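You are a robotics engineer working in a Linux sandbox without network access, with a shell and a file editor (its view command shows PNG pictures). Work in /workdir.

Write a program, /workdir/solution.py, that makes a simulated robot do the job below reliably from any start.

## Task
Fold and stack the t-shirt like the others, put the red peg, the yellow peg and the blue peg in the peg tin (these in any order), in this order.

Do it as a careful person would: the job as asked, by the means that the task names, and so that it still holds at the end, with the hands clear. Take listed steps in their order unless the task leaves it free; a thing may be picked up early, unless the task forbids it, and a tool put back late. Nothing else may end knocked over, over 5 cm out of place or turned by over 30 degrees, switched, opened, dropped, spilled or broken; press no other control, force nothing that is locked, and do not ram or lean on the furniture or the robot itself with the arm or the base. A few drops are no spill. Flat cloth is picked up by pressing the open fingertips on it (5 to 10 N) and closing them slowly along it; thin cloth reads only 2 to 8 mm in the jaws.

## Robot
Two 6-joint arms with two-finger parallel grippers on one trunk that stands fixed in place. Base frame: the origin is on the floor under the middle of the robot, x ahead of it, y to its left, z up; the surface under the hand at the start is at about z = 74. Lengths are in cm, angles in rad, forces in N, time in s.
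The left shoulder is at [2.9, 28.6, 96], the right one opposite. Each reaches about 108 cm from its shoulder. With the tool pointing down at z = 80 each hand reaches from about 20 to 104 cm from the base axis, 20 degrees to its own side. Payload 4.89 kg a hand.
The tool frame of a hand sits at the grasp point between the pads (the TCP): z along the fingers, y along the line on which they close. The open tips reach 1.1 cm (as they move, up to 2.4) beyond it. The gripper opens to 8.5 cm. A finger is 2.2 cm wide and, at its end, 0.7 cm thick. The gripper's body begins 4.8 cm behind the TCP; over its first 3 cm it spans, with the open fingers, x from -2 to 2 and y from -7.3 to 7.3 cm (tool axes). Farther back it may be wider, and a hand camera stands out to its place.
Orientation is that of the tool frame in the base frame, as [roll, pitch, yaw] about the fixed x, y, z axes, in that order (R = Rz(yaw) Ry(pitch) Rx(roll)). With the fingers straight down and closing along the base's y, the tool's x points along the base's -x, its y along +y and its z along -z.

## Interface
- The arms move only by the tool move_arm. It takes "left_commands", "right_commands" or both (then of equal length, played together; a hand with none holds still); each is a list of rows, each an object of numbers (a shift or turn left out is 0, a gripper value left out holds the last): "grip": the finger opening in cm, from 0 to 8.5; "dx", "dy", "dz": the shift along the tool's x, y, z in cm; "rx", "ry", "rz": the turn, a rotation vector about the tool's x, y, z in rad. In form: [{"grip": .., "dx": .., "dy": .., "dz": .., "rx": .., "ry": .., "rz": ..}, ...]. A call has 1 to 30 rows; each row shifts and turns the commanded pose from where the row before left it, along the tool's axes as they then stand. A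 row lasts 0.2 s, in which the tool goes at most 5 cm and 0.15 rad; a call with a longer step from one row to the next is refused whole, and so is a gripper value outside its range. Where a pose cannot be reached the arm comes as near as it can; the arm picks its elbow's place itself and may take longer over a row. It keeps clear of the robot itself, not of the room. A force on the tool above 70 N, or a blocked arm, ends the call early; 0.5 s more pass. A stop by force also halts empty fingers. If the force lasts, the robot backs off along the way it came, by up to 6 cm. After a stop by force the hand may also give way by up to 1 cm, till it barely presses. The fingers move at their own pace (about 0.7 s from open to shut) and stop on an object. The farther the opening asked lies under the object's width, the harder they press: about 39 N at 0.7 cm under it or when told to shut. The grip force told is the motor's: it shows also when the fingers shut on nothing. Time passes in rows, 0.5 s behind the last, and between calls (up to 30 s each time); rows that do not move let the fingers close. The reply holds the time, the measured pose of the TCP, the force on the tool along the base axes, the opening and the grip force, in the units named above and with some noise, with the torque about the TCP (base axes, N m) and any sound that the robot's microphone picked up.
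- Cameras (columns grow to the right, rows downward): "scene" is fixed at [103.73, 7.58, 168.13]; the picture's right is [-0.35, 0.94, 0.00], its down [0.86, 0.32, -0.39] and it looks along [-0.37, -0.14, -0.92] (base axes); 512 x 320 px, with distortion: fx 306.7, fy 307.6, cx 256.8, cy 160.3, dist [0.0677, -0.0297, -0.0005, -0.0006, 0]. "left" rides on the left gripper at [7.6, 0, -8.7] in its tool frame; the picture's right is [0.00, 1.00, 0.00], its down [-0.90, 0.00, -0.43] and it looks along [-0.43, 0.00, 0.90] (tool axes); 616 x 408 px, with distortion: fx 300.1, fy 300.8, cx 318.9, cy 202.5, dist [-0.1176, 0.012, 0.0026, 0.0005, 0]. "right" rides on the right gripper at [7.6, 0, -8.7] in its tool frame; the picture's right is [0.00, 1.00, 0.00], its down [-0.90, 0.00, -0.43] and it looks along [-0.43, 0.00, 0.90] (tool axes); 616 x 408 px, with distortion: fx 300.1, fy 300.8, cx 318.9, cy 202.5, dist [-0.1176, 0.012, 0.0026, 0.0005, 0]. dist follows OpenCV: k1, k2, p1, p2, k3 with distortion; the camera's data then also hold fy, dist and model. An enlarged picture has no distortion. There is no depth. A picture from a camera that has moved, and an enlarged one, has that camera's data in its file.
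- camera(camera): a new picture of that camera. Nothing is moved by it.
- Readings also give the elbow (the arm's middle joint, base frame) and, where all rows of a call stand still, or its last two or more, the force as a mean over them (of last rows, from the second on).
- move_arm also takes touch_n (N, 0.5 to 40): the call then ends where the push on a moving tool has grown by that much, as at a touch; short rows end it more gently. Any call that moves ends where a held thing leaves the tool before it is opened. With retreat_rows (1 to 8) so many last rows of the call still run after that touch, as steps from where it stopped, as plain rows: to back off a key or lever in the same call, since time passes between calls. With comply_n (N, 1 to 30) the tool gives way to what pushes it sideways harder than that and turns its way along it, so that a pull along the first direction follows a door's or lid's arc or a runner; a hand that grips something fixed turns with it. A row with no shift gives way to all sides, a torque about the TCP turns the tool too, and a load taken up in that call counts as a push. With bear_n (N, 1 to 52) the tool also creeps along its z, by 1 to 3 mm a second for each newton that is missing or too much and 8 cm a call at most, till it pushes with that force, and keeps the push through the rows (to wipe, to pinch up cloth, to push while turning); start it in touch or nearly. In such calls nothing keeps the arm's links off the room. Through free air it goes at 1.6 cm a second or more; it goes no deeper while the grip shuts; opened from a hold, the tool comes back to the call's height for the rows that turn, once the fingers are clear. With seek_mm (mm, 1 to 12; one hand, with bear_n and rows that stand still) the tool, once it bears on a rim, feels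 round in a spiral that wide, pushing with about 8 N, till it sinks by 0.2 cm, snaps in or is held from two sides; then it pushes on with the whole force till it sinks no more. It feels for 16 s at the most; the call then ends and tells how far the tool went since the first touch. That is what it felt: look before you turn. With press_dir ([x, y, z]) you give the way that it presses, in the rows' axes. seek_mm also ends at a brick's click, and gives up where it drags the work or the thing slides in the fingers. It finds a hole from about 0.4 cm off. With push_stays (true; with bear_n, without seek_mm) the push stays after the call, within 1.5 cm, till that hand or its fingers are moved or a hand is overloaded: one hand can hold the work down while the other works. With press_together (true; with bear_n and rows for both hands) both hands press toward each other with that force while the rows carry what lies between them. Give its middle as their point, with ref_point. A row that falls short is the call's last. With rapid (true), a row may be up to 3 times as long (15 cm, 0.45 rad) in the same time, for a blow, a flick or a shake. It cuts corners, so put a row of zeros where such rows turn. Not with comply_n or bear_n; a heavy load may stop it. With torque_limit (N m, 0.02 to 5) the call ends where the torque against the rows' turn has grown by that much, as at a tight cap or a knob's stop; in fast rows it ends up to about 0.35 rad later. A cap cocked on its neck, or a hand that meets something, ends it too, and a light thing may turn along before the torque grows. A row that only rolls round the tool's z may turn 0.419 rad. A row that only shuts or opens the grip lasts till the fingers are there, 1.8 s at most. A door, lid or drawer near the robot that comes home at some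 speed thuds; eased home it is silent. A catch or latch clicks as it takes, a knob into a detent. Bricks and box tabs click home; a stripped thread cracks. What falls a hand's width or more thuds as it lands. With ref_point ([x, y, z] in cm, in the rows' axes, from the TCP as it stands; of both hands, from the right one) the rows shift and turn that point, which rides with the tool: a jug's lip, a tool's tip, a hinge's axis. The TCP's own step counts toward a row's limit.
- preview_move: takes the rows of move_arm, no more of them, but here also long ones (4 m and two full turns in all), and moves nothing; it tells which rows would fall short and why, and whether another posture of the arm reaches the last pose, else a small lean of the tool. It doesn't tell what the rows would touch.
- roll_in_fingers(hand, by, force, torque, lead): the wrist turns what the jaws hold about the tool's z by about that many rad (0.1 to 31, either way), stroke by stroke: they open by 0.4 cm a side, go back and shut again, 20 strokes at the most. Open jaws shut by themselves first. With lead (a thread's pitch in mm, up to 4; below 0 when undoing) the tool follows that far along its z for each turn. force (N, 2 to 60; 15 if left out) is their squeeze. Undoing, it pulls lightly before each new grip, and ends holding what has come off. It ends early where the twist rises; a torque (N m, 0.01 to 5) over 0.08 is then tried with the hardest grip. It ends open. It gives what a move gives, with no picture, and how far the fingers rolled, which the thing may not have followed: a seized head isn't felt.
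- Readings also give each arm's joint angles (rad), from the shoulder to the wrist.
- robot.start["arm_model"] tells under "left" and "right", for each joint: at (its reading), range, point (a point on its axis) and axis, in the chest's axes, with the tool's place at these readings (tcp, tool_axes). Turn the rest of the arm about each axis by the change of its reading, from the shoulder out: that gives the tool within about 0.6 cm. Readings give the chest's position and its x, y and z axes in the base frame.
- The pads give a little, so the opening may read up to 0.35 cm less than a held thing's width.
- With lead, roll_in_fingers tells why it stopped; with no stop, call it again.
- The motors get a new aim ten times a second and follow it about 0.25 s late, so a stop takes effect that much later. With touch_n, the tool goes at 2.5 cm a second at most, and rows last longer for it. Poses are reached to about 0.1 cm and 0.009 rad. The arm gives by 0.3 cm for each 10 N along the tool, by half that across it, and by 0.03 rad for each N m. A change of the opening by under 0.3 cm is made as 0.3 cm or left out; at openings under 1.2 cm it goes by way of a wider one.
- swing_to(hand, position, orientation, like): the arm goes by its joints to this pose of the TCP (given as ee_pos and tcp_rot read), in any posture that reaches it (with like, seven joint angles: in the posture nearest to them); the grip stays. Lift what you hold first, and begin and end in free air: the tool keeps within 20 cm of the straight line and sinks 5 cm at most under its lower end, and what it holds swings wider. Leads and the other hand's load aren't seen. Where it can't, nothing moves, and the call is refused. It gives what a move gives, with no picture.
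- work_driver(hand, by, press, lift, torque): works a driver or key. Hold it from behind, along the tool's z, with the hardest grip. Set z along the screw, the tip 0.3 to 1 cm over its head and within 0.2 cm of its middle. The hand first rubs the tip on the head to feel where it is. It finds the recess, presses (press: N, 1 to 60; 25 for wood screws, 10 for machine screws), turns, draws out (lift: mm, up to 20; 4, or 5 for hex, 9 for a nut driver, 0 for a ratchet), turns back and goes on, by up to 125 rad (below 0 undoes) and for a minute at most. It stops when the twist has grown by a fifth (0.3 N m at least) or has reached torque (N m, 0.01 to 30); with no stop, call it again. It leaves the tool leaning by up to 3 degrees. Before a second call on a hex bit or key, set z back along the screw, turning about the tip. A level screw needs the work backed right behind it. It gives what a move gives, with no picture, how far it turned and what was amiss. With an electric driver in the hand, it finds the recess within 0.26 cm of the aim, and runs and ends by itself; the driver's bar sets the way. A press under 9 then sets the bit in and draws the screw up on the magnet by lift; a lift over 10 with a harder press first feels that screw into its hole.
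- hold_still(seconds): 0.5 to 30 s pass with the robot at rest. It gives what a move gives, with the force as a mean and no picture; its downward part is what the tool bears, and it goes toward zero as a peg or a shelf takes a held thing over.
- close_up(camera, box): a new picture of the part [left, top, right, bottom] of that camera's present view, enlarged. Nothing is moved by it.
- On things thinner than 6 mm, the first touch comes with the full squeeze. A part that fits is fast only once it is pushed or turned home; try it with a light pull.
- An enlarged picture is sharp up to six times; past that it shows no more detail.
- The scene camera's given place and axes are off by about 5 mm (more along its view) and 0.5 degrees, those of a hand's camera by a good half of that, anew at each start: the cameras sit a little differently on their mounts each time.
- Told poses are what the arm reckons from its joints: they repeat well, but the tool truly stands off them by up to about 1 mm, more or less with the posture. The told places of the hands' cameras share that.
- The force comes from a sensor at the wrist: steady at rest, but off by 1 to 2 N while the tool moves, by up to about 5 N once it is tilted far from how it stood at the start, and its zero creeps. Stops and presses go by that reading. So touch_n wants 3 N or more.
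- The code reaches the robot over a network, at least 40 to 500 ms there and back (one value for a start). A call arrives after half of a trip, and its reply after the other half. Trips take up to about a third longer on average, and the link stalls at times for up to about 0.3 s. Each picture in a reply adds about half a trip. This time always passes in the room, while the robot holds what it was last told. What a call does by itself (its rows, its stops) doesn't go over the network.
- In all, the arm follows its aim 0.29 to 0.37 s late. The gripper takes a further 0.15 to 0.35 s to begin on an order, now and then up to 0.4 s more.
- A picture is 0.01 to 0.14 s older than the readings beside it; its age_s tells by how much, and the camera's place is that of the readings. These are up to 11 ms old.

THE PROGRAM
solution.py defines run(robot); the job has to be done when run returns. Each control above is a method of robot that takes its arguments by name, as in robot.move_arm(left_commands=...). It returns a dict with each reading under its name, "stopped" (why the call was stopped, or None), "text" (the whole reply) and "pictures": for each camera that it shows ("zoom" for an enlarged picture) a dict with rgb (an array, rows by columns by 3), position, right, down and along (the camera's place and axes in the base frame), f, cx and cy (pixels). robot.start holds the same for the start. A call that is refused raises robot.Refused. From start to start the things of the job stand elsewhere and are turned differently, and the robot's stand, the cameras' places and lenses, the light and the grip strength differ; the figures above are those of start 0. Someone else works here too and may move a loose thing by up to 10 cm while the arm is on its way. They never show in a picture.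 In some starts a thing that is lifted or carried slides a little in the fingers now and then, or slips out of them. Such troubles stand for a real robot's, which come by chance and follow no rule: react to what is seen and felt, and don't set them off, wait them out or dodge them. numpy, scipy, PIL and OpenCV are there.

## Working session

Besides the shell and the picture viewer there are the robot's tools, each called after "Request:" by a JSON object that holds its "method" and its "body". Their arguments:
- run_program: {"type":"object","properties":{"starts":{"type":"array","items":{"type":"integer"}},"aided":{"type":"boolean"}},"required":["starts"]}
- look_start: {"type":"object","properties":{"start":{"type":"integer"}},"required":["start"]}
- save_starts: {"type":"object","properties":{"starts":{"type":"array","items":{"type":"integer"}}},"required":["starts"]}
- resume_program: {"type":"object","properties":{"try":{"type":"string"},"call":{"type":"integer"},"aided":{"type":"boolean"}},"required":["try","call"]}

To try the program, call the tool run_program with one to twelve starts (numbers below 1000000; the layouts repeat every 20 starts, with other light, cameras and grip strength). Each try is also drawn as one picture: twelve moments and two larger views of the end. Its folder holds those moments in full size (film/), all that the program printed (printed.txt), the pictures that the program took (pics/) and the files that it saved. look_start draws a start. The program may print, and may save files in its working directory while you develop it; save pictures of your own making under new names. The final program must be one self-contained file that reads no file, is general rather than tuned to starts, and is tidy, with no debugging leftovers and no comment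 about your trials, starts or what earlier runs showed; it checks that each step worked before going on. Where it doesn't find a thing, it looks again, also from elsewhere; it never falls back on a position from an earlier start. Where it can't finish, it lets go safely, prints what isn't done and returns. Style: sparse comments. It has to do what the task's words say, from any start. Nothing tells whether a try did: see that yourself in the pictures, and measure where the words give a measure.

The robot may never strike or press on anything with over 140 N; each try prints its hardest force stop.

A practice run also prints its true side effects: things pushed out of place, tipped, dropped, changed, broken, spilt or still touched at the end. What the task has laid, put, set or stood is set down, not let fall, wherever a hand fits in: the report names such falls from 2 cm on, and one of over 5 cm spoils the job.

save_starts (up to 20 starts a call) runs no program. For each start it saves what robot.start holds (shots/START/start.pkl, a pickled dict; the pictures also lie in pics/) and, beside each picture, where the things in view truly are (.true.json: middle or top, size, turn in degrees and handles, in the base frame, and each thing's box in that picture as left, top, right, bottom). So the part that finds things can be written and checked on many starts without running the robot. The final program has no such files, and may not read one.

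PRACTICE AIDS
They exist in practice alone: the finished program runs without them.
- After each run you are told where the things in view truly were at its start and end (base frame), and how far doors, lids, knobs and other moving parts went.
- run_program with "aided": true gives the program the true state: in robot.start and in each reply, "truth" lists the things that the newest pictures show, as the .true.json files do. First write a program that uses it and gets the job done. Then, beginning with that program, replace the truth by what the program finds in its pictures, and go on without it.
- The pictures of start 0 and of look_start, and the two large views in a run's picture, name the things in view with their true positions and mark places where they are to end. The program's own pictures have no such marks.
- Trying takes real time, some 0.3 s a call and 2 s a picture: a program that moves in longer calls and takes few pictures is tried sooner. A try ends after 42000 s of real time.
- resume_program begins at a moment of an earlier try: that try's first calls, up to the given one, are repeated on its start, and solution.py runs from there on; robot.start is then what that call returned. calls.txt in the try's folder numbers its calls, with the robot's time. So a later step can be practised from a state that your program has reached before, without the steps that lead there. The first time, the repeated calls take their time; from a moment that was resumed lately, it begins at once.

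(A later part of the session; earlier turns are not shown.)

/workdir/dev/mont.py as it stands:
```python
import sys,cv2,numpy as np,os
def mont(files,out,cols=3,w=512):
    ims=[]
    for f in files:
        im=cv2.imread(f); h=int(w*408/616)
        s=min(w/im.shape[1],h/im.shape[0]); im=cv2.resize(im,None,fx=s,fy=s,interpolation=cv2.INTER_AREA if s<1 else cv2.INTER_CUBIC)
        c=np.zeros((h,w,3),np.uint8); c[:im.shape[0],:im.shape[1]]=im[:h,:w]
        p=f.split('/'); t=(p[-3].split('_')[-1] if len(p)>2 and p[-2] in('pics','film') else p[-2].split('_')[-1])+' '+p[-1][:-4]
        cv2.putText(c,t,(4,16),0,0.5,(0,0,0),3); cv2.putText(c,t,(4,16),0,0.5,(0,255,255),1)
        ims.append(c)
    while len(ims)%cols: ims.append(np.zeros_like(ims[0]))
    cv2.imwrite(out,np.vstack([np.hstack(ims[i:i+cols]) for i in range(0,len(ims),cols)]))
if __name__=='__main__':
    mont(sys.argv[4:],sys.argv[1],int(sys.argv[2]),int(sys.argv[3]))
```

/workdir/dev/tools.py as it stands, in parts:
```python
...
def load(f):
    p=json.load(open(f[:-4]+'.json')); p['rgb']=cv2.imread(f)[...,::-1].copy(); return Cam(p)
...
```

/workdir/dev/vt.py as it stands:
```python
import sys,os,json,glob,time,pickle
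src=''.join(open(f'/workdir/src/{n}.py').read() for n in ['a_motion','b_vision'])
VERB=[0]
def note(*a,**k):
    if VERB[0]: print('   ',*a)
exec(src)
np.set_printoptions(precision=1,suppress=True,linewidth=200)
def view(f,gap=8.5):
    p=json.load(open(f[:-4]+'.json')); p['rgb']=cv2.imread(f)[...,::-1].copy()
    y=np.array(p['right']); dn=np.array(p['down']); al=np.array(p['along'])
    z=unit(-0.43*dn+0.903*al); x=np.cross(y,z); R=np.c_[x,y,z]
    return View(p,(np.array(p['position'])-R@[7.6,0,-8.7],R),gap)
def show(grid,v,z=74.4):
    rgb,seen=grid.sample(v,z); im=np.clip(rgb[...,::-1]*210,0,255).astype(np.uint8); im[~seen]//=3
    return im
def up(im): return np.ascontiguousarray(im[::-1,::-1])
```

```bash
cd /workdir; python3 dev/mont.py v/a.png 3 620 runs/013_start1/pics/{110,119,124,135,147,153,161}_zoom.png runs/013_start1/pics/{152,160}_right.png; cat dev/hi.py; cat shots/1/*scene*.true.json 2>/dev/null | head -60; ls shots/1 shots/1/pics
```

```text
# high-contrast top-down views: hi.py out cols run:lo-hi ...   (index = n-th pair of hand pictures taken from above the site)
exec(open('/workdir/dev/vt.py').read())
out,cols=sys.argv[1],int(sys.argv[2]); ims=[]
for a in sys.argv[3:]:
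    d,_,sel=a.partition(':'); fs=sorted(glob.glob(f'/workdir/runs/{d}/map*.png'))
    if sel: lo,hi=sel.split('-'); fs=fs[int(lo)-1:int(hi)]
    for f in fs:
        im=cv2.imread(f)
        im=im[:,im.shape[1]//2:][60:280,90:310] if im.shape[0]>300 else im[50:-50,50:-50]
        im=cv2.resize(im,(250,250),interpolation=cv2.INTER_CUBIC).astype(float)
        g=im[...,1]; m=(g>1.25*im[...,2])&(g>1.2*im[...,0]); med=np.median(g[m]) if m.any() else 128
        im[m]=np.clip(((g[m]/med-1)*2.0+1)[:,None]*[90,160,90],0,255)
        im=np.ascontiguousarray(im.astype(np.uint8)); cv2.putText(im,d.split('start')[1]+':'+f[-6:-4],(2,12),0,.45,(0,0,255),1); ims.append(im)
    while len(ims)%cols and len(fs)>2: ims.append(np.zeros_like(ims[0]))
while len(ims)%cols: ims.append(np.zeros_like(ims[0]))
cv2.imwrite(out,np.vstack([np.hstack(ims[i:i+cols]) for i in range(0,len(ims),cols)]))
shots/1:
pics
start.pkl

shots/1/pics:
000_left.json
000_left.png
000_left.true.json
000_right.json
000_right.png
000_right.true.json
000_scene.json
000_scene.png
000_scene.true.json
```

View /workdir/v/a.png

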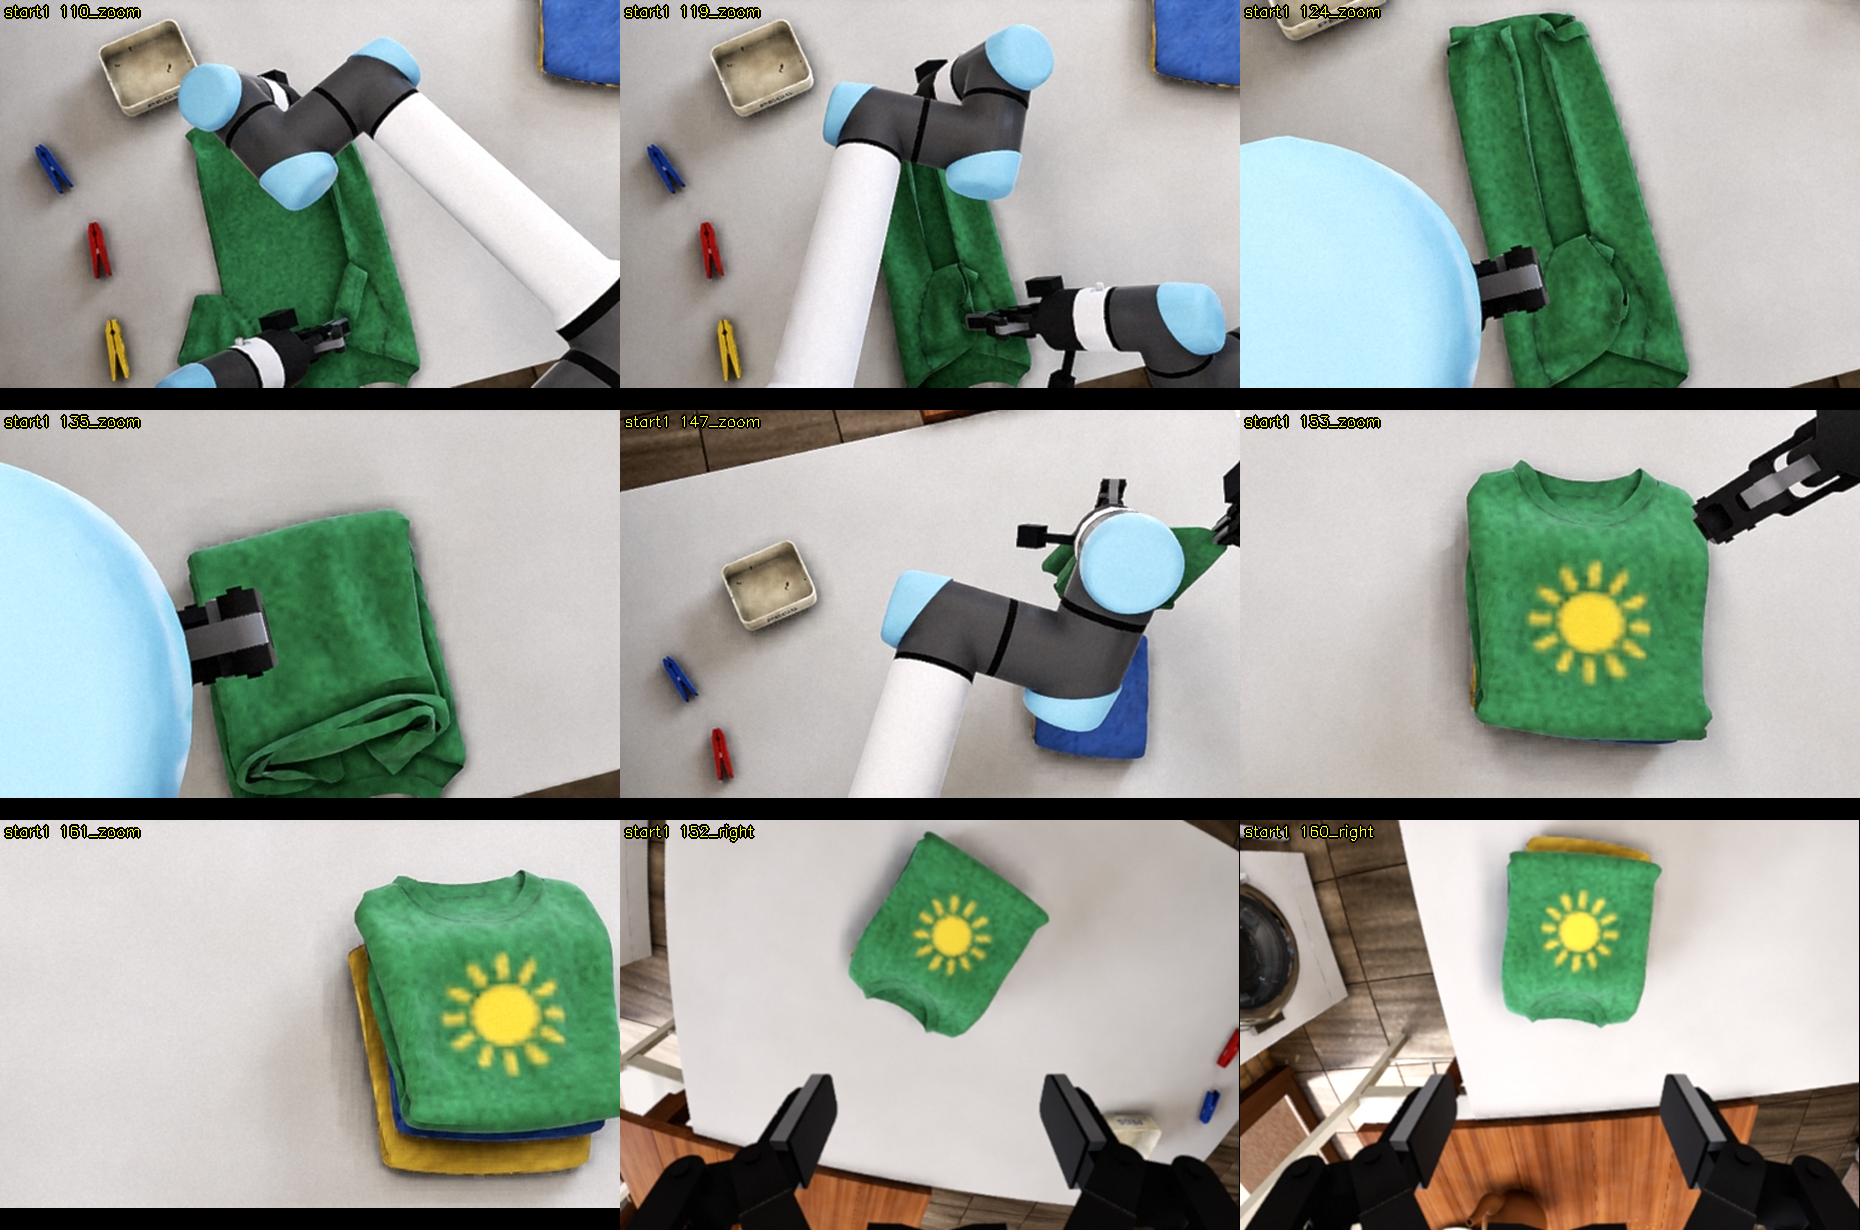

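```bash
cd /workdir; sed -n '/#107 /,/#133 /p' runs/013_start1/log.txt | cut -c1-330; for k in 2 3 6 9; do echo == $k; grep -o "blue \[.*" runs/013_start$k/log.txt; done; python3 - <<'E'
import json
for t in json.load(open('/workdir/shots/1/pics/000_scene.true.json')) if isinstance(json.load(open('/workdir/shots/1/pics/000_scene.true.json')),list) else json.load(open('/workdir/shots/1/pics/000_scene.true.json')).items(): print(t)
E
```

```text
  #107 t=218.6 r=2 look right
cloth 375 0.00 [52.6 -0.3] map09
bundle Box(52.1,-0.3 -180deg 22.2x18.0 top 74.0)
  #108 t=218.6 r=2 peek [52.1 -0.3] 20
  #109 t=221.3 r=6 move 6 {left:[48.0 45.0 112.0|0.00|0.00 0.00] right:[86.4 -49.7 106.0|-0.10|0.00 0.00]} l(e=0.1 g=8.53 F=[ 0 -1  0]) r(e=0.2 g=8.53 F=[0 0 0])
  #110 t=221.3 r=1 look right
pinpoint the pile Box(86.4,-49.6 -20deg 21.7x18.0 top 77.1)
dock Box(66.2,-26.3 -20deg 21.7x18.0 top 77.9)
  #111 t=223.7 r=8 move 5 {left:[48.0 45.0 112.0|0.00|0.00 0.00] right:[86.4 -49.6 77.3|-0.35|0.00 -0.00]} l(e=0.1 g=8.04 F=[ 0 -1  0]) r(e=0.1 g=8.04 F=[0 0 0])
  #112 t=228.9 r=34 move 22 {right:[65.9 -25.9 77.3|-0.35|0.00 -0.00]} r(e=0.9 g=8.23 F=[ 3 -3  8])
  #113 t=230.1 r=8 move 2 {right:[66.0 -26.1 84.1|-0.35|0.00 -0.00]} r(e=0.3 g=8.53 F=[0 0 0])
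  #114 t=231.5 r=6 move 3 {left:[48.0 45.0 112.0|0.00|0.00 0.00] right:[66.2 -26.3 106.0|0.26|0.00 0.00]} l(e=0.1 g=8.53 F=[ 0 -1  0]) r(e=0.3 g=8.53 F=[0 0 0])
  #115 t=231.5 r=2 look right blue [66.2, -26.1, 77.1] -20.0/0 yellow [66.8, -27.0, 75.0] -23.0/0
pinpoint the pile Box(66.1,-26.2 -19deg 21.7x18.0 top 77.1)
pinch {left:[62.7 6.9 74.3|-1.57|0.00 -0.00] right:[62.7 -7.4 74.3|1.57|0.00 0.00]}
  #116 t=233.9 r=24 move 7 {left:[62.7 6.9 74.3|-1.57|0.00 -0.00] right:[62.7 -7.4 74.3|1.57|0.00 0.00]} l(e=0.3 g=4.56 F=[-1  0  5]) r(e=0.2 g=4.60 F=[ 0 -1  7])
  #117 t=236.8 r=112 move 7 {left:[60.4 6.9 74.3|-1.57|0.00 -0.00] right:[60.4 -7.4 74.3|1.57|0.00 0.00]} l(e=0.4 g=0.67 F=[ 2 -2 10]) r(e=0.4 g=0.61 F=[ 0 -1 12])
  #118 t=242.8 r=226 move 26 {left:[82.0 -23.9 102.2|-1.91|0.45 -0.39] right:[77.1 -37.9 102.2|1.24|0.00 0.00]} l(e=0.4 g=0.67 F=[-1 -4  0]) r(e=0.3 g=0.57 F=[0 2 0])
  #119 t=242.8 r=4 peek truth [[79.8, -27.6, 84.6], [76.2, -36.3, 84.7], [79.4, -30.5, 87.5], [78.1, -34.6, 87.8]] neck [82.3, -30.8, 81.7] open 0.1 top 104.0
  #120 t=246.5 r=147 move 13 {left:[59.5 -16.0 80.2|-1.91|0.76 -0.26] right:[54.6 -30.1 80.2|1.24|0.76 -0.26]} l(e=0.3 g=0.63 F=[-1 -3 -1]) r(e=0.2 g=0.48 F=[2 1 0])
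  #121 t=249.1 r=76 move 6 {left:[56.8 -15.1 92.0|-1.91|0.38 -0.13] right:[51.9 -29.2 92.0|1.24|0.38 -0.13]} l(e=0.4 g=2.56 F=[ 0 -1 -1]) r(e=0.2 g=2.60 F=[1 0 0])
  #122 t=251.5 r=7 move 8 {left:[48.0 45.0 112.0|0.00|0.00 0.00] right:[66.1 -26.2 108.0|0.26|0.00 0.00]} l(e=0.4 g=8.53 F=[ 0 -1  0]) r(e=0.3 g=8.53 F=[0 0 0])
  #123 t=251.5 r=2 look right truth [[72.7, -24.6, 78.8], [68.8, -33.9, 80.1], [70.8, -27.4, 79.8], [68.1, -31.1, 80.6]] neck [76.2, -29.3, 78.3] open 0.29 top 81.7
stacked [-11.3  -9.5] [11.8 10.3] Box(66.4,-26.1 163deg 22.8x19.8 top 74.0) map10
  #124 t=251.5 r=2 peek [ 66.1 -26.2] 22
  #125 t=254.3 r=10 move 8 {left:[48.0 45.0 112.0|0.00|0.00 0.00] right:[70.7 -13.6 73.9|1.22|-0.14 -0.38]} l(e=0.4 g=8.53 F=[ 0 -1  0]) r(e=0.2 g=8.53 F=[ 0  0 -1])
  #126 t=258.5 r=88 move 17 {right:[65.2 -28.5 85.9|1.22|-0.14 -0.38]} r(e=0.2 g=8.53 F=[ 0  0 -1])
  #127 t=261.3 r=9 move 10 {left:[48.0 45.0 112.0|0.00|0.00 0.00] right:[46.4 -35.0 73.9|-0.35|0.38 -0.14]} l(e=0.4 g=8.53 F=[0 0 0]) r(e=0.2 g=8.53 F=[2 0 0])
  #128 t=266.7 r=118 move 23 {right:[72.8 -44.6 85.9|-0.35|0.38 -0.14]} r(e=0.1 g=8.53 F=[1 0 0])
  #129 t=268.6 r=7 move 4 {left:[48.0 45.0 112.0|0.00|0.00 0.00] right:[86.4 -49.6 108.0|-0.09|0.00 0.00]} l(e=0.4 g=8.53 F=[ 0 -1  0]) r(e=0.1 g=8.53 F=[0 0 0])
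  #130 t=268.6 r=2 look right truth [[93.0, -45.3, 78.7], [90.4, -55.0, 80.0], [91.5, -48.3, 79.7], [89.2, -52.3, 80.5]] neck [97.3, -49.6, 78.3] open 0.29 top 81.6 blue [86.5, -47.5, 77.1] -13.0/0 yellow [84.8, -47.3, 75.0] -13.0/0
stacked [-12.7  -8.7] [11.5 12.7] Box(86.6,-47.5 169deg 22.7x19.8 top 74.0) map11
  #131 t=268.6 r=2 peek [ 86.4 -49.6] 22
  #132 t=271.1 r=8 move 6 {left:[91.3 20.4 97.7|-0.25|0.15 -0.04] right:[48.0 -56.0 112.0|0.00|0.00 0.00]} l(e=0.3 g=8.53 F=[ 0 -1  1]) r(e=0.2 g=8.53 F=[1 0 0])
  #133 t=271.1 r=2 look left
== 2
blue [85.4, -38.6, 77.1] 25.0/0 yellow [86.7, -39.1, 75.0] 23.0/0
blue [69.4, -26.6, 77.1] 26.0/0 yellow [70.7, -27.1, 75.0] 23.0/0
blue [84.2, -38.4, 77.1] 27.0/0 yellow [83.9, -38.9, 75.0] 27.0/0
== 3
blue [96.1, -49.1, 77.1] 15.0/0 yellow [97.4, -49.0, 75.0] 12.0/0
blue [96.1, -49.1, 77.1] 15.0/0 yellow [97.4, -49.0, 75.0] 13.0/0
blue [67.9, -26.2, 77.1] 15.0/0 yellow [69.3, -26.1, 75.0] 12.0/0
blue [67.9, -26.2, 77.1] 15.0/0 yellow [69.3, -26.2, 75.0] 12.0/0
blue [95.2, -48.6, 77.1] 22.0/0 yellow [94.1, -48.7, 75.0] 23.0/0
== 6
blue [67.3, -40.4, 77.1] -9.0/0 yellow [68.2, -41.9, 75.0] -12.0/0
blue [67.3, -40.4, 77.1] -9.0/0
blue [67.3, -40.4, 77.1] -9.0/0 yellow [68.2, -41.9, 75.0] -12.0/0
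blue [66.9, -25.5, 77.1] -9.0/0 yellow [67.8, -27.0, 75.0] -12.0/0
blue [66.6, -39.2, 77.1] -10.0/0 yellow [66.7, -40.0, 75.0] -11.0/0
blue [66.6, -39.2, 77.1] -10.0/0
== 9
blue [77.0, -65.8, 77.1] 3.0/0 yellow [78.2, -66.4, 75.0] 0.0/0
blue [68.5, -24.8, 77.1] 2.0/0 yellow [69.6, -25.6, 75.0] -1.0/0
blue [75.7, -64.8, 77.1] 4.0/0 yellow [76.2, -64.7, 75.0] 1.0/0
('time_s', 0.0)
('things', [{'name': 'green t-shirt', 'centre': [82.7, -13.8, 77.0], 'corners': [[84.5, -1.1, 75.8], [72.0, -11.7, 74.2], [77.4, -22.2, 77.5], [91.3, -18.9, 79.0]], 'top_z': 81.8, 'own_corners': [[79.1, -13.0, 74.1], [79.5, -7.1, 74.2], [78.0, -11.0, 76.3], [86.1, -13.5, 74.1]], 'lies_open': 0.21, 'neck': [85.4, -7.2, 74.3], 'box': [287, 92, 381, 179]}, {'name': 'red peg', 'centre': [86.4, 4.2, 74.8], 'size': [8.0, 2.1, 1.6], 'yaw': 170.0, 'tilt': 0, 'foot_top_z': [74.0, 75.6], 'box': [260, 122, 270, 155]}, {'name': 'tin', 'top': [94.6, 19.6, 74.4], 'size': [12.4, 10.4], 'yaw': -79.0}, {'name': 'yellow peg', 'centre': [57.9, 8.3, 74.8], 'size': [8.0, 2.1, 1.6], 'yaw': 70.0, 'tilt': 0, 'foot_top_z': [74.0, 75.6], 'box': [259, 250, 295, 263]}, {'name': 'blue peg', 'centre': [83.1, 37.1, 74.8], 'size': [8.0, 2.1, 1.6], 'yaw': -158.0, 'tilt': 0, 'foot_top_z': [74.0, 75.6], 'box': [124, 167, 148, 198]}, {'name': 'peg tin', 'centre': [94.6, 19.6, 76.2], 'size': [13.0, 11.0, 4.5], 'yaw': -79.0, 'tilt': 0, 'foot_top_z': [74.0, 78.5], 'box': [163, 89, 227, 150]}])
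```

View /workdir/runs/013_start1/film.png

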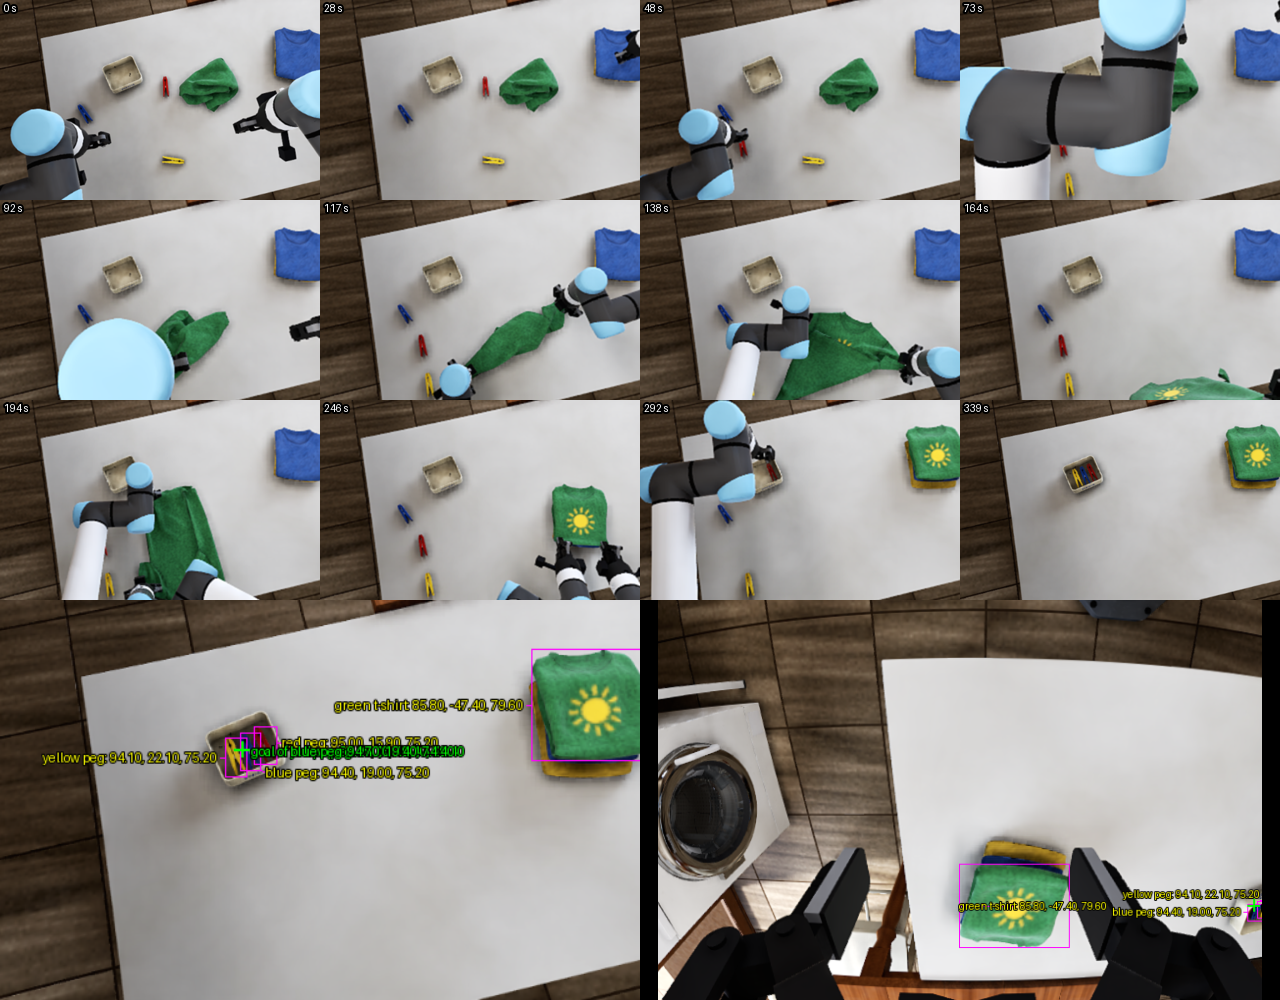

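```bash
cd /workdir; for k in 009_start9 010_start18 012_start8; do echo == $k; grep -n "blue \[" runs/$k/log.txt | sed 's/truth.*top [0-9.]*//' | cut -c1-200; done; cat runs/010_start18/log.txt | cut -c1-260 | tail -40; grep -n "experiment" -A45 runs/010_start18/solution.py | sed -n 1,70p
```

```text
== 009_start9
6:  #4 t=10.3 r=2 look right blue [77.0, -65.8, 77.1] 3.0/0 yellow [78.2, -66.4, 75.0] 0.0/0
13:  #9 t=19.8 r=2 look right blue [71.8, -65.9, 77.1] 4.0/0 yellow [73.3, -66.4, 75.0] 1.0/0
22:  #16 t=30.6 r=2 look right blue [66.1, -66.6, 77.1] 4.0/0 yellow [67.6, -67.1, 75.0] 1.0/0
31:  #23 t=42.2 r=2 look right blue [75.4, -65.3, 77.1] 6.0/0 yellow [76.0, -65.5, 75.0] 5.0/0
40:  #30 t=53.6 r=2 look right blue [65.3, -67.2, 77.1] 8.0/0 yellow [66.1, -67.2, 75.0] 7.0/0
49:  #37 t=65.0 r=2 look right blue [74.2, -68.8, 77.1] 12.0/0 yellow [74.8, -68.8, 75.0] 11.0/0
58:  #44 t=77.0 r=2 look right blue [72.2, -66.3, 77.1] 14.0/0 yellow [72.8, -66.3, 75.0] 13.0/0
== 010_start18
6:  #4 t=10.8 r=2 look right blue [93.4, -51.4, 77.1] -25.0/0 yellow [93.9, -52.1, 75.0] -27.0/0
13:  #9 t=19.9 r=2 look right blue [88.7, -49.1, 77.1] -24.0/0 yellow [89.2, -49.8, 75.0] -27.0/0
22:  #16 t=30.7 r=3 look right blue [83.6, -47.0, 77.1] -24.0/0 yellow [84.2, -47.6, 75.0] -27.0/0
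31:  #23 t=42.4 r=2 look right blue [92.3, -50.5, 77.1] -23.0/0 yellow [92.1, -50.8, 75.0] -24.0/0
40:  #30 t=54.1 r=2 look right blue [80.9, -46.1, 77.1] -22.0/0 yellow [81.9, -47.0, 75.0] -23.0/0
49:  #37 t=65.8 r=2 look right blue [87.8, -52.1, 77.1] -19.0/0 yellow [87.9, -52.4, 75.0] -20.0/0
58:  #44 t=77.2 r=2 look right blue [87.4, -49.1, 77.1] -17.0/0 yellow [87.7, -49.5, 75.0] -18.0/0
== 012_start8
12:  #8 t=227.7 r=8 peek  blue [77.6, -38.1, 77.1] 34.0/0
21:  #15 t=239.3 r=8 peek  blue [77.6, -38.1, 77.1] 34.0/0 yellow [78.7, -38.4, 75.0] 31.0/0
37:  #28 t=259.5 r=1 look right blue [70.6, -28.2, 77.1] 34.0/0 yellow [71.8, -28.7, 75.0] 31.0/0
56:  #44 t=290.5 r=2 look right  blue [77.3, -37.9, 77.1] 34.0/0 yellow [78.2, -37.9, 75.0] 32.0/0
  #15 t=30.7 r=5 move 4 {left:[48.0 45.0 112.0|0.00|0.00 0.00] right:[86.8 -48.8 106.0|-0.08|0.05 -0.00]} l(e=0.1 g=8.53 F=[ 0  0 -1]) r(e=0.1 g=8.53 F=[0 0 0])
  #16 t=30.7 r=3 look right blue [83.6, -47.0, 77.1] -24.0/0 yellow [84.2, -47.6, 75.0] -27.0/0
  #17 t=32.5 r=4 move 2 {left:[48.0 45.0 112.0|0.00|0.00 0.00] right:[83.5 -46.9 106.0|-0.06|0.00 0.00]} l(e=0.1 g=8.53 F=[ 0 -1  0]) r(e=0.1 g=8.53 F=[0 0 0])
  #18 t=32.5 r=2 look right
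pinpoint the pile Box(83.4,-46.8 -24deg 21.5x17.8 top 77.3)
push near [69.7 -40.7 73.5|-0.42|0.00 -0.00]
  #19 t=35.3 r=9 move 7 {left:[48.0 45.0 112.0|0.00|0.00 0.00] right:[69.7 -40.7 73.5|-0.42|0.00 -0.00]} l(e=0.1 g=8.53 F=[0 0 0]) r(e=0.1 g=8.53 F=[1 0 0])
  #20 t=38.9 r=17 move 13 {right:[81.0 -45.8 73.5|-0.42|0.00 -0.00]} r(e=0.1 g=8.53 F=[-1 -1  0])
  #21 t=40.6 r=7 move 4 {right:[79.2 -45.0 83.5|-0.42|0.00 -0.00]} r(e=0.1 g=8.53 F=[0 0 0])
  #22 t=42.4 r=6 move 4 {left:[48.0 45.0 112.0|0.00|0.00 0.00] right:[83.4 -46.8 106.0|-0.06|0.00 0.00]} l(e=0.1 g=8.53 F=[0 0 0]) r(e=0.1 g=8.53 F=[0 0 0])
  #23 t=42.4 r=2 look right blue [92.3, -50.5, 77.1] -23.0/0 yellow [92.1, -50.8, 75.0] -24.0/0
  #24 t=44.1 r=5 move 2 {left:[48.0 45.0 112.0|0.00|0.00 0.00] right:[88.7 -50.0 105.8|-0.10|0.10 -0.01]} l(e=0.1 g=8.53 F=[0 0 0]) r(e=0.1 g=8.53 F=[ 0  0 -1])
  #25 t=44.1 r=3 look right
pinpoint the pile Box(91.9,-50.4 -22deg 21.4x17.8 top 77.3)
push far [105.8 -56.0 74.0|-0.39|0.42 -0.17]
  #26 t=46.9 r=7 move 7 {left:[48.0 45.0 112.0|0.00|0.00 0.00] right:[105.8 -56.0 74.0|-0.39|0.42 -0.17]} l(e=0.1 g=8.53 F=[0 0 0]) r(e=0.1 g=8.53 F=[0 0 0])
  #27 t=50.4 r=28 move 13 {right:[94.3 -51.4 74.0|-0.39|0.42 -0.17]} r(e=0.1 g=8.53 F=[2 0 0])
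  #28 t=52.2 r=7 move 4 {right:[96.2 -52.1 84.0|-0.39|0.42 -0.17]} r(e=0.1 g=8.53 F=[ 1 -1 -1])
  #29 t=54.1 r=6 move 5 {left:[48.0 45.0 112.0|0.00|0.00 0.00] right:[88.8 -50.1 105.8|-0.10|0.10 -0.01]} l(e=0.1 g=8.53 F=[ 0 -1  0]) r(e=0.1 g=8.53 F=[ 0  0 -1])
  #30 t=54.1 r=2 look right blue [80.9, -46.1, 77.1] -22.0/0 yellow [81.9, -47.0, 75.0] -23.0/0
  #31 t=55.9 r=4 move 2 {left:[48.0 45.0 112.0|0.00|0.00 0.00] right:[83.1 -47.1 106.0|-0.07|0.00 0.00]} l(e=0.1 g=8.53 F=[ 0 -1  0]) r(e=0.1 g=8.53 F=[ 1  0 -1])
  #32 t=55.9 r=2 look right
pinpoint the pile Box(80.6,-46.0 -22deg 21.5x17.8 top 77.3)
push near skew [66.7 -40.5 73.5|-0.38|0.00 -0.00]
  #33 t=58.7 r=8 move 7 {left:[48.0 45.0 112.0|0.00|0.00 0.00] right:[66.7 -40.5 73.5|-0.38|0.00 -0.00]} l(e=0.1 g=8.53 F=[0 0 0]) r(e=0.1 g=8.53 F=[0 0 0])
  #34 t=62.3 r=23 move 13 {right:[75.7 -48.7 73.5|-0.38|0.00 -0.00]} r(e=0.2 g=8.53 F=[0 0 0])
  #35 t=64.0 r=8 move 4 {right:[73.8 -48.0 83.5|-0.38|0.00 -0.00]} r(e=0.2 g=8.53 F=[ 0  0 -1])
  #36 t=65.8 r=6 move 4 {left:[48.0 45.0 112.0|0.00|0.00 0.00] right:[80.6 -46.0 106.0|-0.05|0.00 0.00]} l(e=0.1 g=8.53 F=[ 0 -1  0]) r(e=0.1 g=8.53 F=[ 0  0 -1])
  #37 t=65.8 r=2 look right blue [87.8, -52.1, 77.1] -19.0/0 yellow [87.9, -52.4, 75.0] -20.0/0
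  #38 t=67.7 r=4 move 2 {left:[48.0 45.0 112.0|0.00|0.00 0.00] right:[87.4 -52.0 106.0|-0.12|0.00 0.00]} l(e=0.1 g=8.53 F=[ 0 -1  0]) r(e=0.0 g=8.53 F=[0 0 0])
  #39 t=67.7 r=2 look right
pinpoint the pile Box(87.5,-52.0 -18deg 21.6x17.9 top 77.3)
push right [83.4 -64.3 73.5|1.25|0.00 0.00]
  #40 t=70.6 r=9 move 8 {left:[48.0 45.0 112.0|0.00|0.00 0.00] right:[83.4 -64.3 73.5|1.25|0.00 0.00]} l(e=0.1 g=8.53 F=[0 0 0]) r(e=0.1 g=8.53 F=[-1 -1  0])
  #41 t=73.0 r=11 move 7 {right:[83.8 -59.1 73.5|1.25|0.00 0.00]} r(e=0.1 g=8.53 F=[ 0 -1  0])
  #42 t=74.8 r=8 move 4 {right:[83.2 -61.0 83.5|1.25|0.00 0.00]} r(e=0.1 g=8.53 F=[0 0 0])
  #43 t=77.2 r=8 move 6 {left:[48.0 45.0 112.0|0.00|0.00 0.00] right:[87.5 -52.0 106.0|-0.12|0.00 0.00]} l(e=0.1 g=8.53 F=[0 0 0]) r(e=0.1 g=8.53 F=[ 0 -1 -1])
  #44 t=77.2 r=2 look right blue [87.4, -49.1, 77.1] -17.0/0 yellow [87.7, -49.5, 75.0] -18.0/0
pinpoint the pile Box(87.2,-49.0 -17deg 21.5x18.0 top 77.3)
wall 02:25:27
1091:def experiment(robot):
1092-    job = Laundry(robot)
1093-    arms = job.arms
1094-    job.travel({"right": leaning("right", (72, -50), 125, 0.0)})
1095-    v = arms.look("right")
1096-    job.pile = find_pile(Grid((80, -50), 35, 0.25), [v], 77.3); job.pile.top = 78.1
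1097-    def see():
1098-        job.see_pile()
1099-        return job.pile
1100-    for force, by in ((5, 6), (20, 6)):
1101-        pile = see()
1102-        yaw = closing("right", perp(pile.axis))
1103-        a = level("right", pile.centre, pile.top + 0.5 - shortfall(8), yaw)
1104-        b = a + np.r_[-by * pile.axis, 0, 0, 0, 0]
1105-        job.travel({"right": raised(a, 6)}, 8.0, [{"right": a, "step": 3}])
1106-        note("press drag", force)
1107-        arms.move({"right": a, "rows": 5}, {"right": b, "step": 0.8}, bear_n=force)
1108-        arms.bearing("right", force)
1109-        arms.move({"right": raised(b, 8)})
1110-    for name, side, skew, by in (("near", 0, 0, 10), ("far", 2, 0, 10), ("near skew", 0, -0.45, 10), ("right", 1, 0.45, 3)):
1111-        pile = see()
1112-        n = [pile.axis, perp(pile.axis), -pile.axis][side]
1113-        half = [11.5, 9.5, 11.5][side]
1114-        yaw = closing("right", perp(n))
1115-        a = level("right", pile.centre - (half + 3.5) * n, TABLE + 0.8 - shortfall(8.5), yaw, 0.3)
1116-        note("push", name, a)
1117-        if a is None:
1118-            continue
1119-        c = a + np.r_[2.4 * n, 0, 0, 0, 0]
1120-        b = c + np.r_[by * heading(angle(n) + skew), 0, 0, 0, 0]
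1121-        job.travel({"right": raised(a, 10)}, 8.5, [{"right": a, "step": 3}])
1122-        arms.move({"right": c, "step": 1}, {"right": b, "step": 1})
1123-        arms.move({"right": b - np.r_[2 * n, 0, 0, 0, 0]}, {"right": raised(b - np.r_[2 * n, 0, 0, 0, 0], 10)})
1124-    see()
1125-
1126-
1127-import time as _time
1128-import os as _os
1129-np.set_printoptions(precision=1, suppress=True, linewidth=220)
1130-_S = dict(robot=None, t0=_time.time(), n=0, last=_time.time(), pic=0, pile=None, green=None)
1131-_STARTS = [[57.7, 16.1, 108.7, 63.9, -28.5, 110.8], [66.0, 31.4, 102.9, 60.6, -13.8, 106.0], [68.5, 38.0, 105.3, 55.5, -7.6, 110.8], [69.0, 33.6, 103.5, 53.9, -15.4, 105.7], [70.2, 34.2, 102.0, 59.2, -21.2, 106.7], [50.9, 23.5, 106.1, 53.1, -18.2, 101.4], [52.2, 20.4, 110.2, 53.7, -16.1, 108.5], [57.8, 40.3, 100.7, 53.9, -15.2, 108.3], [51.5, 40.3, 110.6, 54.6, -12.6, 108.9], [58.7, 18.0, 103.9, 56.8, -33.4, 110.5], [59.1, 24.6, 102.3, 61.3, -37.9, 109.9], [61.3, 21.9, 103.0, 59.6, -25.7, 101.0], [57.1, 29.9, 108.6, 65.4, -32.3, 104.7], [67.0, 43.6, 108.1, 64.4, -17.5, 107.0], [53.4, 17.1, 109.1, 67.3, -31.7, 101.5], [66.0, 30.5, 105.8, 51.8, -21.5, 107.3], [56.4, 35.1, 108.4, 63.5, -16.9, 101.9], [65.0, 24.3, 106.0, 52.8, -18.8, 106.4], [65.0, 36.7, 103.0, 53.9, -15.2, 109.4], [64.7, 22.3, 100.2, 50.3, -24.8, 104.8]]
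1132-_VARIANTS = {}
1133-_STOP = (900, 1500)
1134-
1135-
1136-def _fmt(a):
--
1216:        if "experiment" in globals():
1217-            note("wall", _time.strftime("%H:%M:%S"), _os.getcwd(), _os.path.exists("/workdir/dev"), _os.listdir("."), list(robot.start)[:6])
1218-            r = _Resumed(robot)
1219-            note("clock", r.start["clock"])
1220:            experiment(r)
1221-            note("wall", _time.strftime("%H:%M:%S"))
1222-            return
1223-        here = np.r_[robot.start["left_ee_pos"], robot.start["right_ee_pos"]]
1224-        k = int(np.argmin(np.linalg.norm(np.array(_STARTS) - here, axis=1)))
1225-        P.update(_VARIANTS.get(k, {}))
1226-        note("layout", k, _VARIANTS.get(k, {}))
1227-        _run(robot)
1228-    except SystemError:
1229-        print("stopped by dev limit")
1230-    except Exception:
1231-        import traceback
1232-        note(traceback.format_exc())
1233-        print(traceback.format_exc()[-150:])
```

```bash
cd /workdir; for d in runs/008_* runs/013_*; do echo "== $d"; grep -E "^(cloth|fit|span|put down|strip|bundle|stacked)" $d/log.txt | sed 's/Box//; s/0.0x0.0 top 74.0//' | cut -c1-70 | tr '\n' '|' | cut -c1-1100; echo; done; python3 dev/hi.py v/a.png 7 008_start0:1-7 008_start1:1-7 008_start18:1-7 008_start2:1-7 008_start8:1-7 008_start9:1-7 013_start1:1-7
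```

```text
== runs/008_start0
cloth 295 0.00 [ 71.9 -32. ] map01|cloth 508 0.00 [61.4  2. ] map02|cloth 509 0.00 [63.4  0.3] map03|span 44.29 False|cloth 541 0.30 [50.9 -2.8] map04|span 35.26 False|cloth 1091 0.00 [59.9  1.5] map05|span 32.28 False|cloth 912 11.40 [57.3 -4.6] map06|span 40.03 False|cloth 1026 0.00 [60.6 -1.3] map07|fit (78.7,0.2 -170deg ) 6.18 0.00|cloth 1302 0.00 [60.4 -0.4] map08|fit (80.4,-0.7 178deg ) 0.65 29.06|cloth 1257 0.00 [61.7  0. ] map09|fit (81.5,-0.1 179deg ) 0.78 31.56|cloth 1224 0.00 [62.9 -0.3] map10|fit (82.3,-0.1 -179deg ) 1.82 48.31|cloth 1199 0.00 [63.8  0.3] map11|fit (82.7,-0.3 179deg ) 2.88 47.50|cloth 1158 0.00 [64.5  0.5] map12|fit (82.7,-0.1 179deg ) 3.98 51.00|cloth 1092 0.00 [65.3  0. ] map13|fit (82.7,-0.4 177deg ) 5.81 44.56|cloth 1044 0.00 [66.3  0.6] map14|fit (82.9,-0.7 175deg ) 7.03 47.50|

== runs/008_start1
cloth 296 0.00 [ 82.8 -12.9] map01|cloth 510 0.00 [62.3  4. ] map02|cloth 555 0.00 [63.3 -3.3] map03|cloth 897 0.10 [58.5 -0.8] map04|span 47.00 True|cloth 1088 0.00 [60.7  0.2] map05|fit (78.8,-0.8 176deg ) 6.47 33.06|cloth 1383 0.00 [60.7  0.2] map06|fit (81.3,0.0 -180deg ) 1.47 51.44|cloth 1128 0.00 [61.3  3.6] map07|put down []|cloth 1131 0.00 [61.4  3.5] map08|fit (81.6,1.0 176deg ) 2.34 0.00|cloth 1226 0.00 [62.   0.4] map09|fit (82.0,0.7 -174deg ) 0.80 0.00|cloth 1304 0.00 [61.8 -0.4] map10|fit (81.9,0.1 -179deg ) 0.69 44.38|put down []|cloth 1292 0.00 [62.  -0.1] map11|fit (82.1,0.4 -178deg ) 0.67 39.56|cloth 1067 0.00 [62.1  3. ] map12|cloth 988 0.00 [61.4  1.2] map13|strip (62.5,3.8 180deg 42.7x30.8 top 74.0)|put down []|

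== runs/008_start18
cloth 300 0.00 [ 81.1 -21.9] map01|cloth 496 0.00 [68.5  1.6] map02|fit (70.5,19.4 -99deg ) 11.38 0.00|cloth 855 0.00 [73.8 -0.5] map03|fit (89.5,-0.6 176deg ) 7.92 0.00|cloth 932 0.00 [74.3 -0.8] map04|fit (58.2,-7.7 27deg ) 6.81 0.00|cloth 1232 20.60 [68.4  0.5] map05|fit (88.4,0.3 179deg ) 0.86 29.31|cloth 850 0.00 [70.4  2.1] map06|cloth 1298 0.00 [69.6 -1.5] map07|fit (89.7,-1.0 -179deg ) 0.68 39.75|cloth 1035 0.00 [70.4  2.2] map08|cloth 748 0.00 [70.7 -1.4] map09|strip (70.4,-1.6 -179deg 43.1x18.7 top 74.0)|cloth 406 0.00 [59.5 -2.3] map10|bundle (59.1,-2.5 180deg 22.2x20.0 top 74.0)|stacked [-11.9 -11.6] [11.9 10.6] (92.3,-51.0 48deg 23.9x21.8 top 74.0|

== runs/008_start2
cloth 294 0.00 [ 78.1 -18.8] map01|cloth 497 0.00 [62.1  4.8] map02|cloth 543 0.00 [63.8 -3.1] map03|cloth 875 0.00 [58.2  0.4] map04|span 44.59 False|cloth 1059 0.00 [60.7  0.8] map05|fit (78.2,0.3 178deg ) 6.98 35.31|cloth 1369 0.00 [60.5 -0.3] map06|fit (81.0,0.4 -179deg ) 1.37 46.69|cloth 1089 0.00 [61.2  3.4] map07|cloth 774 0.00 [61.5 -1. ] map08|strip (61.1,-0.9 -179deg 44.0x18.8 top 74.0)|cloth 380 0.00 [49.4 -1.5] map09|bundle (49.2,-1.5 -178deg 21.3x19.2 top 74.0)|stacked [-11.2  -9.1] [10.3 11.6] (84.0,-38.6 34deg 21.5x20.1 top 74.0|

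== runs/008_start8
cloth 292 0.00 [82.6 -9.5] map01|cloth 500 0.00 [62.8  5.9] map02|cloth 519 0.00 [65.  -1.5] map03|cloth 844 0.00 [59.1  1.8] map04|span 42.26 False|cloth 1089 0.00 [61.2  3.9] map05|fit (79.1,2.4 176deg ) 6.40 32.38|cloth 1368 0.00 [60.8  2. ] map06|fit (81.3,1.9 -180deg ) 0.72 70.44|cloth 1064 0.00 [61.3  6.1] map07|cloth 730 0.00 [62.1  1.5] map08|strip (61.7,1.4 -179deg 43.0x19.2 top 74.0)|cloth 371 0.00 [50.5  1. ] map09|bundle (50.2,0.9 178deg 21.1x19.3 top 74.0)|stacked [-12.2  -9.2] [9.4 9.5] (76.3,-39.0 36deg 21.7x18.7 top 74.0) |

== runs/008_start9
cloth 287 0.00 [ 82.7 -21.8] map01|cloth 520 0.00 [61.7  3.9] map02|cloth 450 0.00 [63.8 -1. ] map03|span 47.00 True|cloth 890 1.50 [56.3 -0.4] map04|span 42.70 False|cloth 1032 0.00 [58.8  0.4] map05|fit (75.7,-1.5 173deg ) 7.92 31.75|cloth 1334 0.00 [60.  -0.2] map06|fit (80.2,-0.3 -179deg ) 0.82 52.44|cloth 1056 0.00 [60.5  3.6] map07|cloth 737 0.00 [61.  -1.4] map08|strip (60.7,-1.3 178deg 42.6x19.7 top 74.0)|cloth 384 0.00 [50.2 -1.3] map09|bundle (49.9,-0.9 -176deg 21.8x20.0 top 74.0)|stacked [-11.8 -12. ] [12.  9.] (76.8,-67.5 1deg 23.8x20.8 top 74.0) m|

== runs/013_start1
cloth 296 0.00 [ 82.8 -12.9] map01|cloth 555 0.00 [62.9  4.5] map02|cloth 452 0.00 [64.  -2.4] map03|cloth 913 0.40 [59.5 -0. ] map04|span 47.00 True|cloth 1062 0.00 [59.8  0.4] map05|fit (77.3,-1.4 174deg ) 7.47 40.56|cloth 1377 0.00 [62.6  0.5] map06|fit (83.2,-0.4 178deg ) 1.05 60.00|cloth 1061 0.00 [63.   4.8] map07|cloth 725 0.00 [63.3 -0.4] map08|strip (63.5,-0.6 179deg 43.7x18.0 top 74.0)|cloth 375 0.00 [52.6 -0.3] map09|bundle (52.1,-0.3 -180deg 22.2x18.0 top 74.0)|stacked [-11.3  -9.5] [11.8 10.3] (66.4,-26.1 163deg 22.8x19.8 top 74.|stacked [-12.7  -8.7] [11.5 12.7] (86.6,-47.5 169deg 22.7x19.8 top 74.|

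== runs/013_start2
cloth 294 0.00 [ 78.1 -18.8] map01|cloth 478 0.00 [62.6  5.1] map02|cloth 581 0.00 [63.5 -3.1] map03|cloth 865 0.00 [58.4  0. ] map04|span 44.15 False|cloth 1076 0.00 [60.5  2.4] map05|fit (78.2,1.0 176deg ) 6.80 41.25|cloth 1215 20.40 [61.8  1.2] map06|fit (41.7,1.4 -2deg ) 1.45 33.19|cloth 941 15.80 [61.4 -0.8] map07|cloth 670 13.80 [61.6  2.8] map08|strip (61.5,2.6 -1deg 39.4x18.7 top 74.0)|stacked [-10.7 -11.9] [11.8 11.1] (69.8,-26.9 116deg 22.9x22.6 top 74.|stacked [-11.8 -10.9] [10.8 11.7] (84.7,-38.8 117deg 22.6x22.6 top 74.|

== runs/013_start3
cloth 285 0.00 [ 90.2 -12.3] map01|cloth 560 0.00 [69.2  3.6] map02|cloth 579 0.00 [71.4 -3.7] map03|cloth 847 0.10 [66.2 -0.7] map04|span 47.00 True|cloth 1052 0.00 [67.7  1.7] map05|fit (84.9,-0.2 174deg ) 7.26 35.69|cloth 1358 0.00 [68.1  0.3] map06|fit (89.1,0.1 180deg ) 1.82 53.94|cloth 1320 0.00 [68.2  0.2] map07|fit (89.0,0.1 -179deg ) 1.55 38.25|cloth 1054 0.00 [68.3  3.5] map08|cloth 704 0.00 [68.5 -0.9] map09|strip (68.8,-0.8 -178deg 43.0x19.2 top 74.0)|cloth 381 0.00 [58.3 -1.2] map10|bundle (57.9,-1.5 180deg 21.8x19.5 top 74.0)|stacked [-11.3 -10.3] [12.1 11.9] (68.1,-25.5 13deg 23.2x22.1 top 74.0|stacked [-12.   -9.3] [11.7 12.8] (95.4,-48.3 21deg 23.2x22.3 top 74.0|

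== runs/013_start6
cloth 296 0.00 [ 74.4 -10.3] map01|cloth 530 0.00 [63.1  3.3] map02|cloth 553 0.00 [65.8 -3.3] map03|cloth 894 0.40 [58.9 -0.6] map04|span 44.67 False|cloth 1076 0.00 [61.1  1. ] map05|fit (78.9,0.5 179deg ) 6.66 35.88|cloth 1294 18.80 [62.6 -0.1] map06|fit (42.7,0.4 -1deg ) 1.03 63.25|cloth 984 22.80 [63.  -2.8] map07|cloth 714 24.60 [62.7  0.9] map08|strip (62.8,1.0 -0deg 39.5x19.5 top 74.0)|stacked [-10.7 -11.9] [11.8 11.3] (67.1,-25.8 85deg 22.9x22.5 top 74.0|stacked [-11.6 -10.6] [10.8 12.1] (67.0,-39.5 81deg 22.7x22.4 top 74.0|

== runs/013_start8
cloth 292 0.00 [82.6 -9.6] map01|cloth 523 0.00 [62.6  6. ] map02|cloth 608 0.00 [65.2 -0.9] map03|span 47.00 True|cloth 911 0.90 [58.2  1.8] map04|span 43.63 False|cloth 1069 0.00 [61.1  2.6] map05|fit (78.6,1.8 178deg ) 6.97 38.81|cloth 1350 0.00 [61.7  2.1] map06|fit (82.6,1.7 -179deg ) 1.87 29.06|cloth 1254 0.00 [61.6  1.7] map07|fit (82.2,3.1 -175deg ) 1.54 16.25|cloth 1228 0.00 [62.6  2.4] map08|cloth 615 0.00 [63.6  0.3] map09|cloth 499 0.00 [63.3  9.3] map10|span 38.56 False|cloth 580 0.00 [52.5  1.9] map11|span 28.61 False|cloth 934 5.70 [61.2  2.6] map12|fit (43.8,0.7 7deg ) 5.57 0.00|cloth 764 0.00 [68.4  3.1] map13|fit (84.3,-2.8 155deg ) 7.11 0.00|

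== runs/013_start9
cloth 288 0.00 [ 82.7 -21.8] map01|cloth 524 0.00 [60.7  3.7] map02|cloth 503 0.00 [63.7 -3.3] map03|cloth 853 0.20 [58. -1.] map04|span 44.46 False|cloth 1031 0.00 [59.2  0.9] map05|fit (76.2,-0.1 177deg ) 8.01 34.75|cloth 1099 27.00 [59.9  0.4] map06|fit (40.7,-0.1 1deg ) 1.90 7.12|cloth 895 22.20 [59.6  0.5] map07|cloth 694 23.40 [59.4  2.5] map08|strip (60.1,2.9 -1deg 38.4x22.2 top 74.0)|stacked [-10.8 -11.1] [13.1 11.6] (68.8,-24.7 7deg 23.7x22.7 top 74.0)|stacked [-11.9 -10.1] [12.1 12.6] (75.8,-64.8 10deg 23.6x22.7 top 74.0|
```

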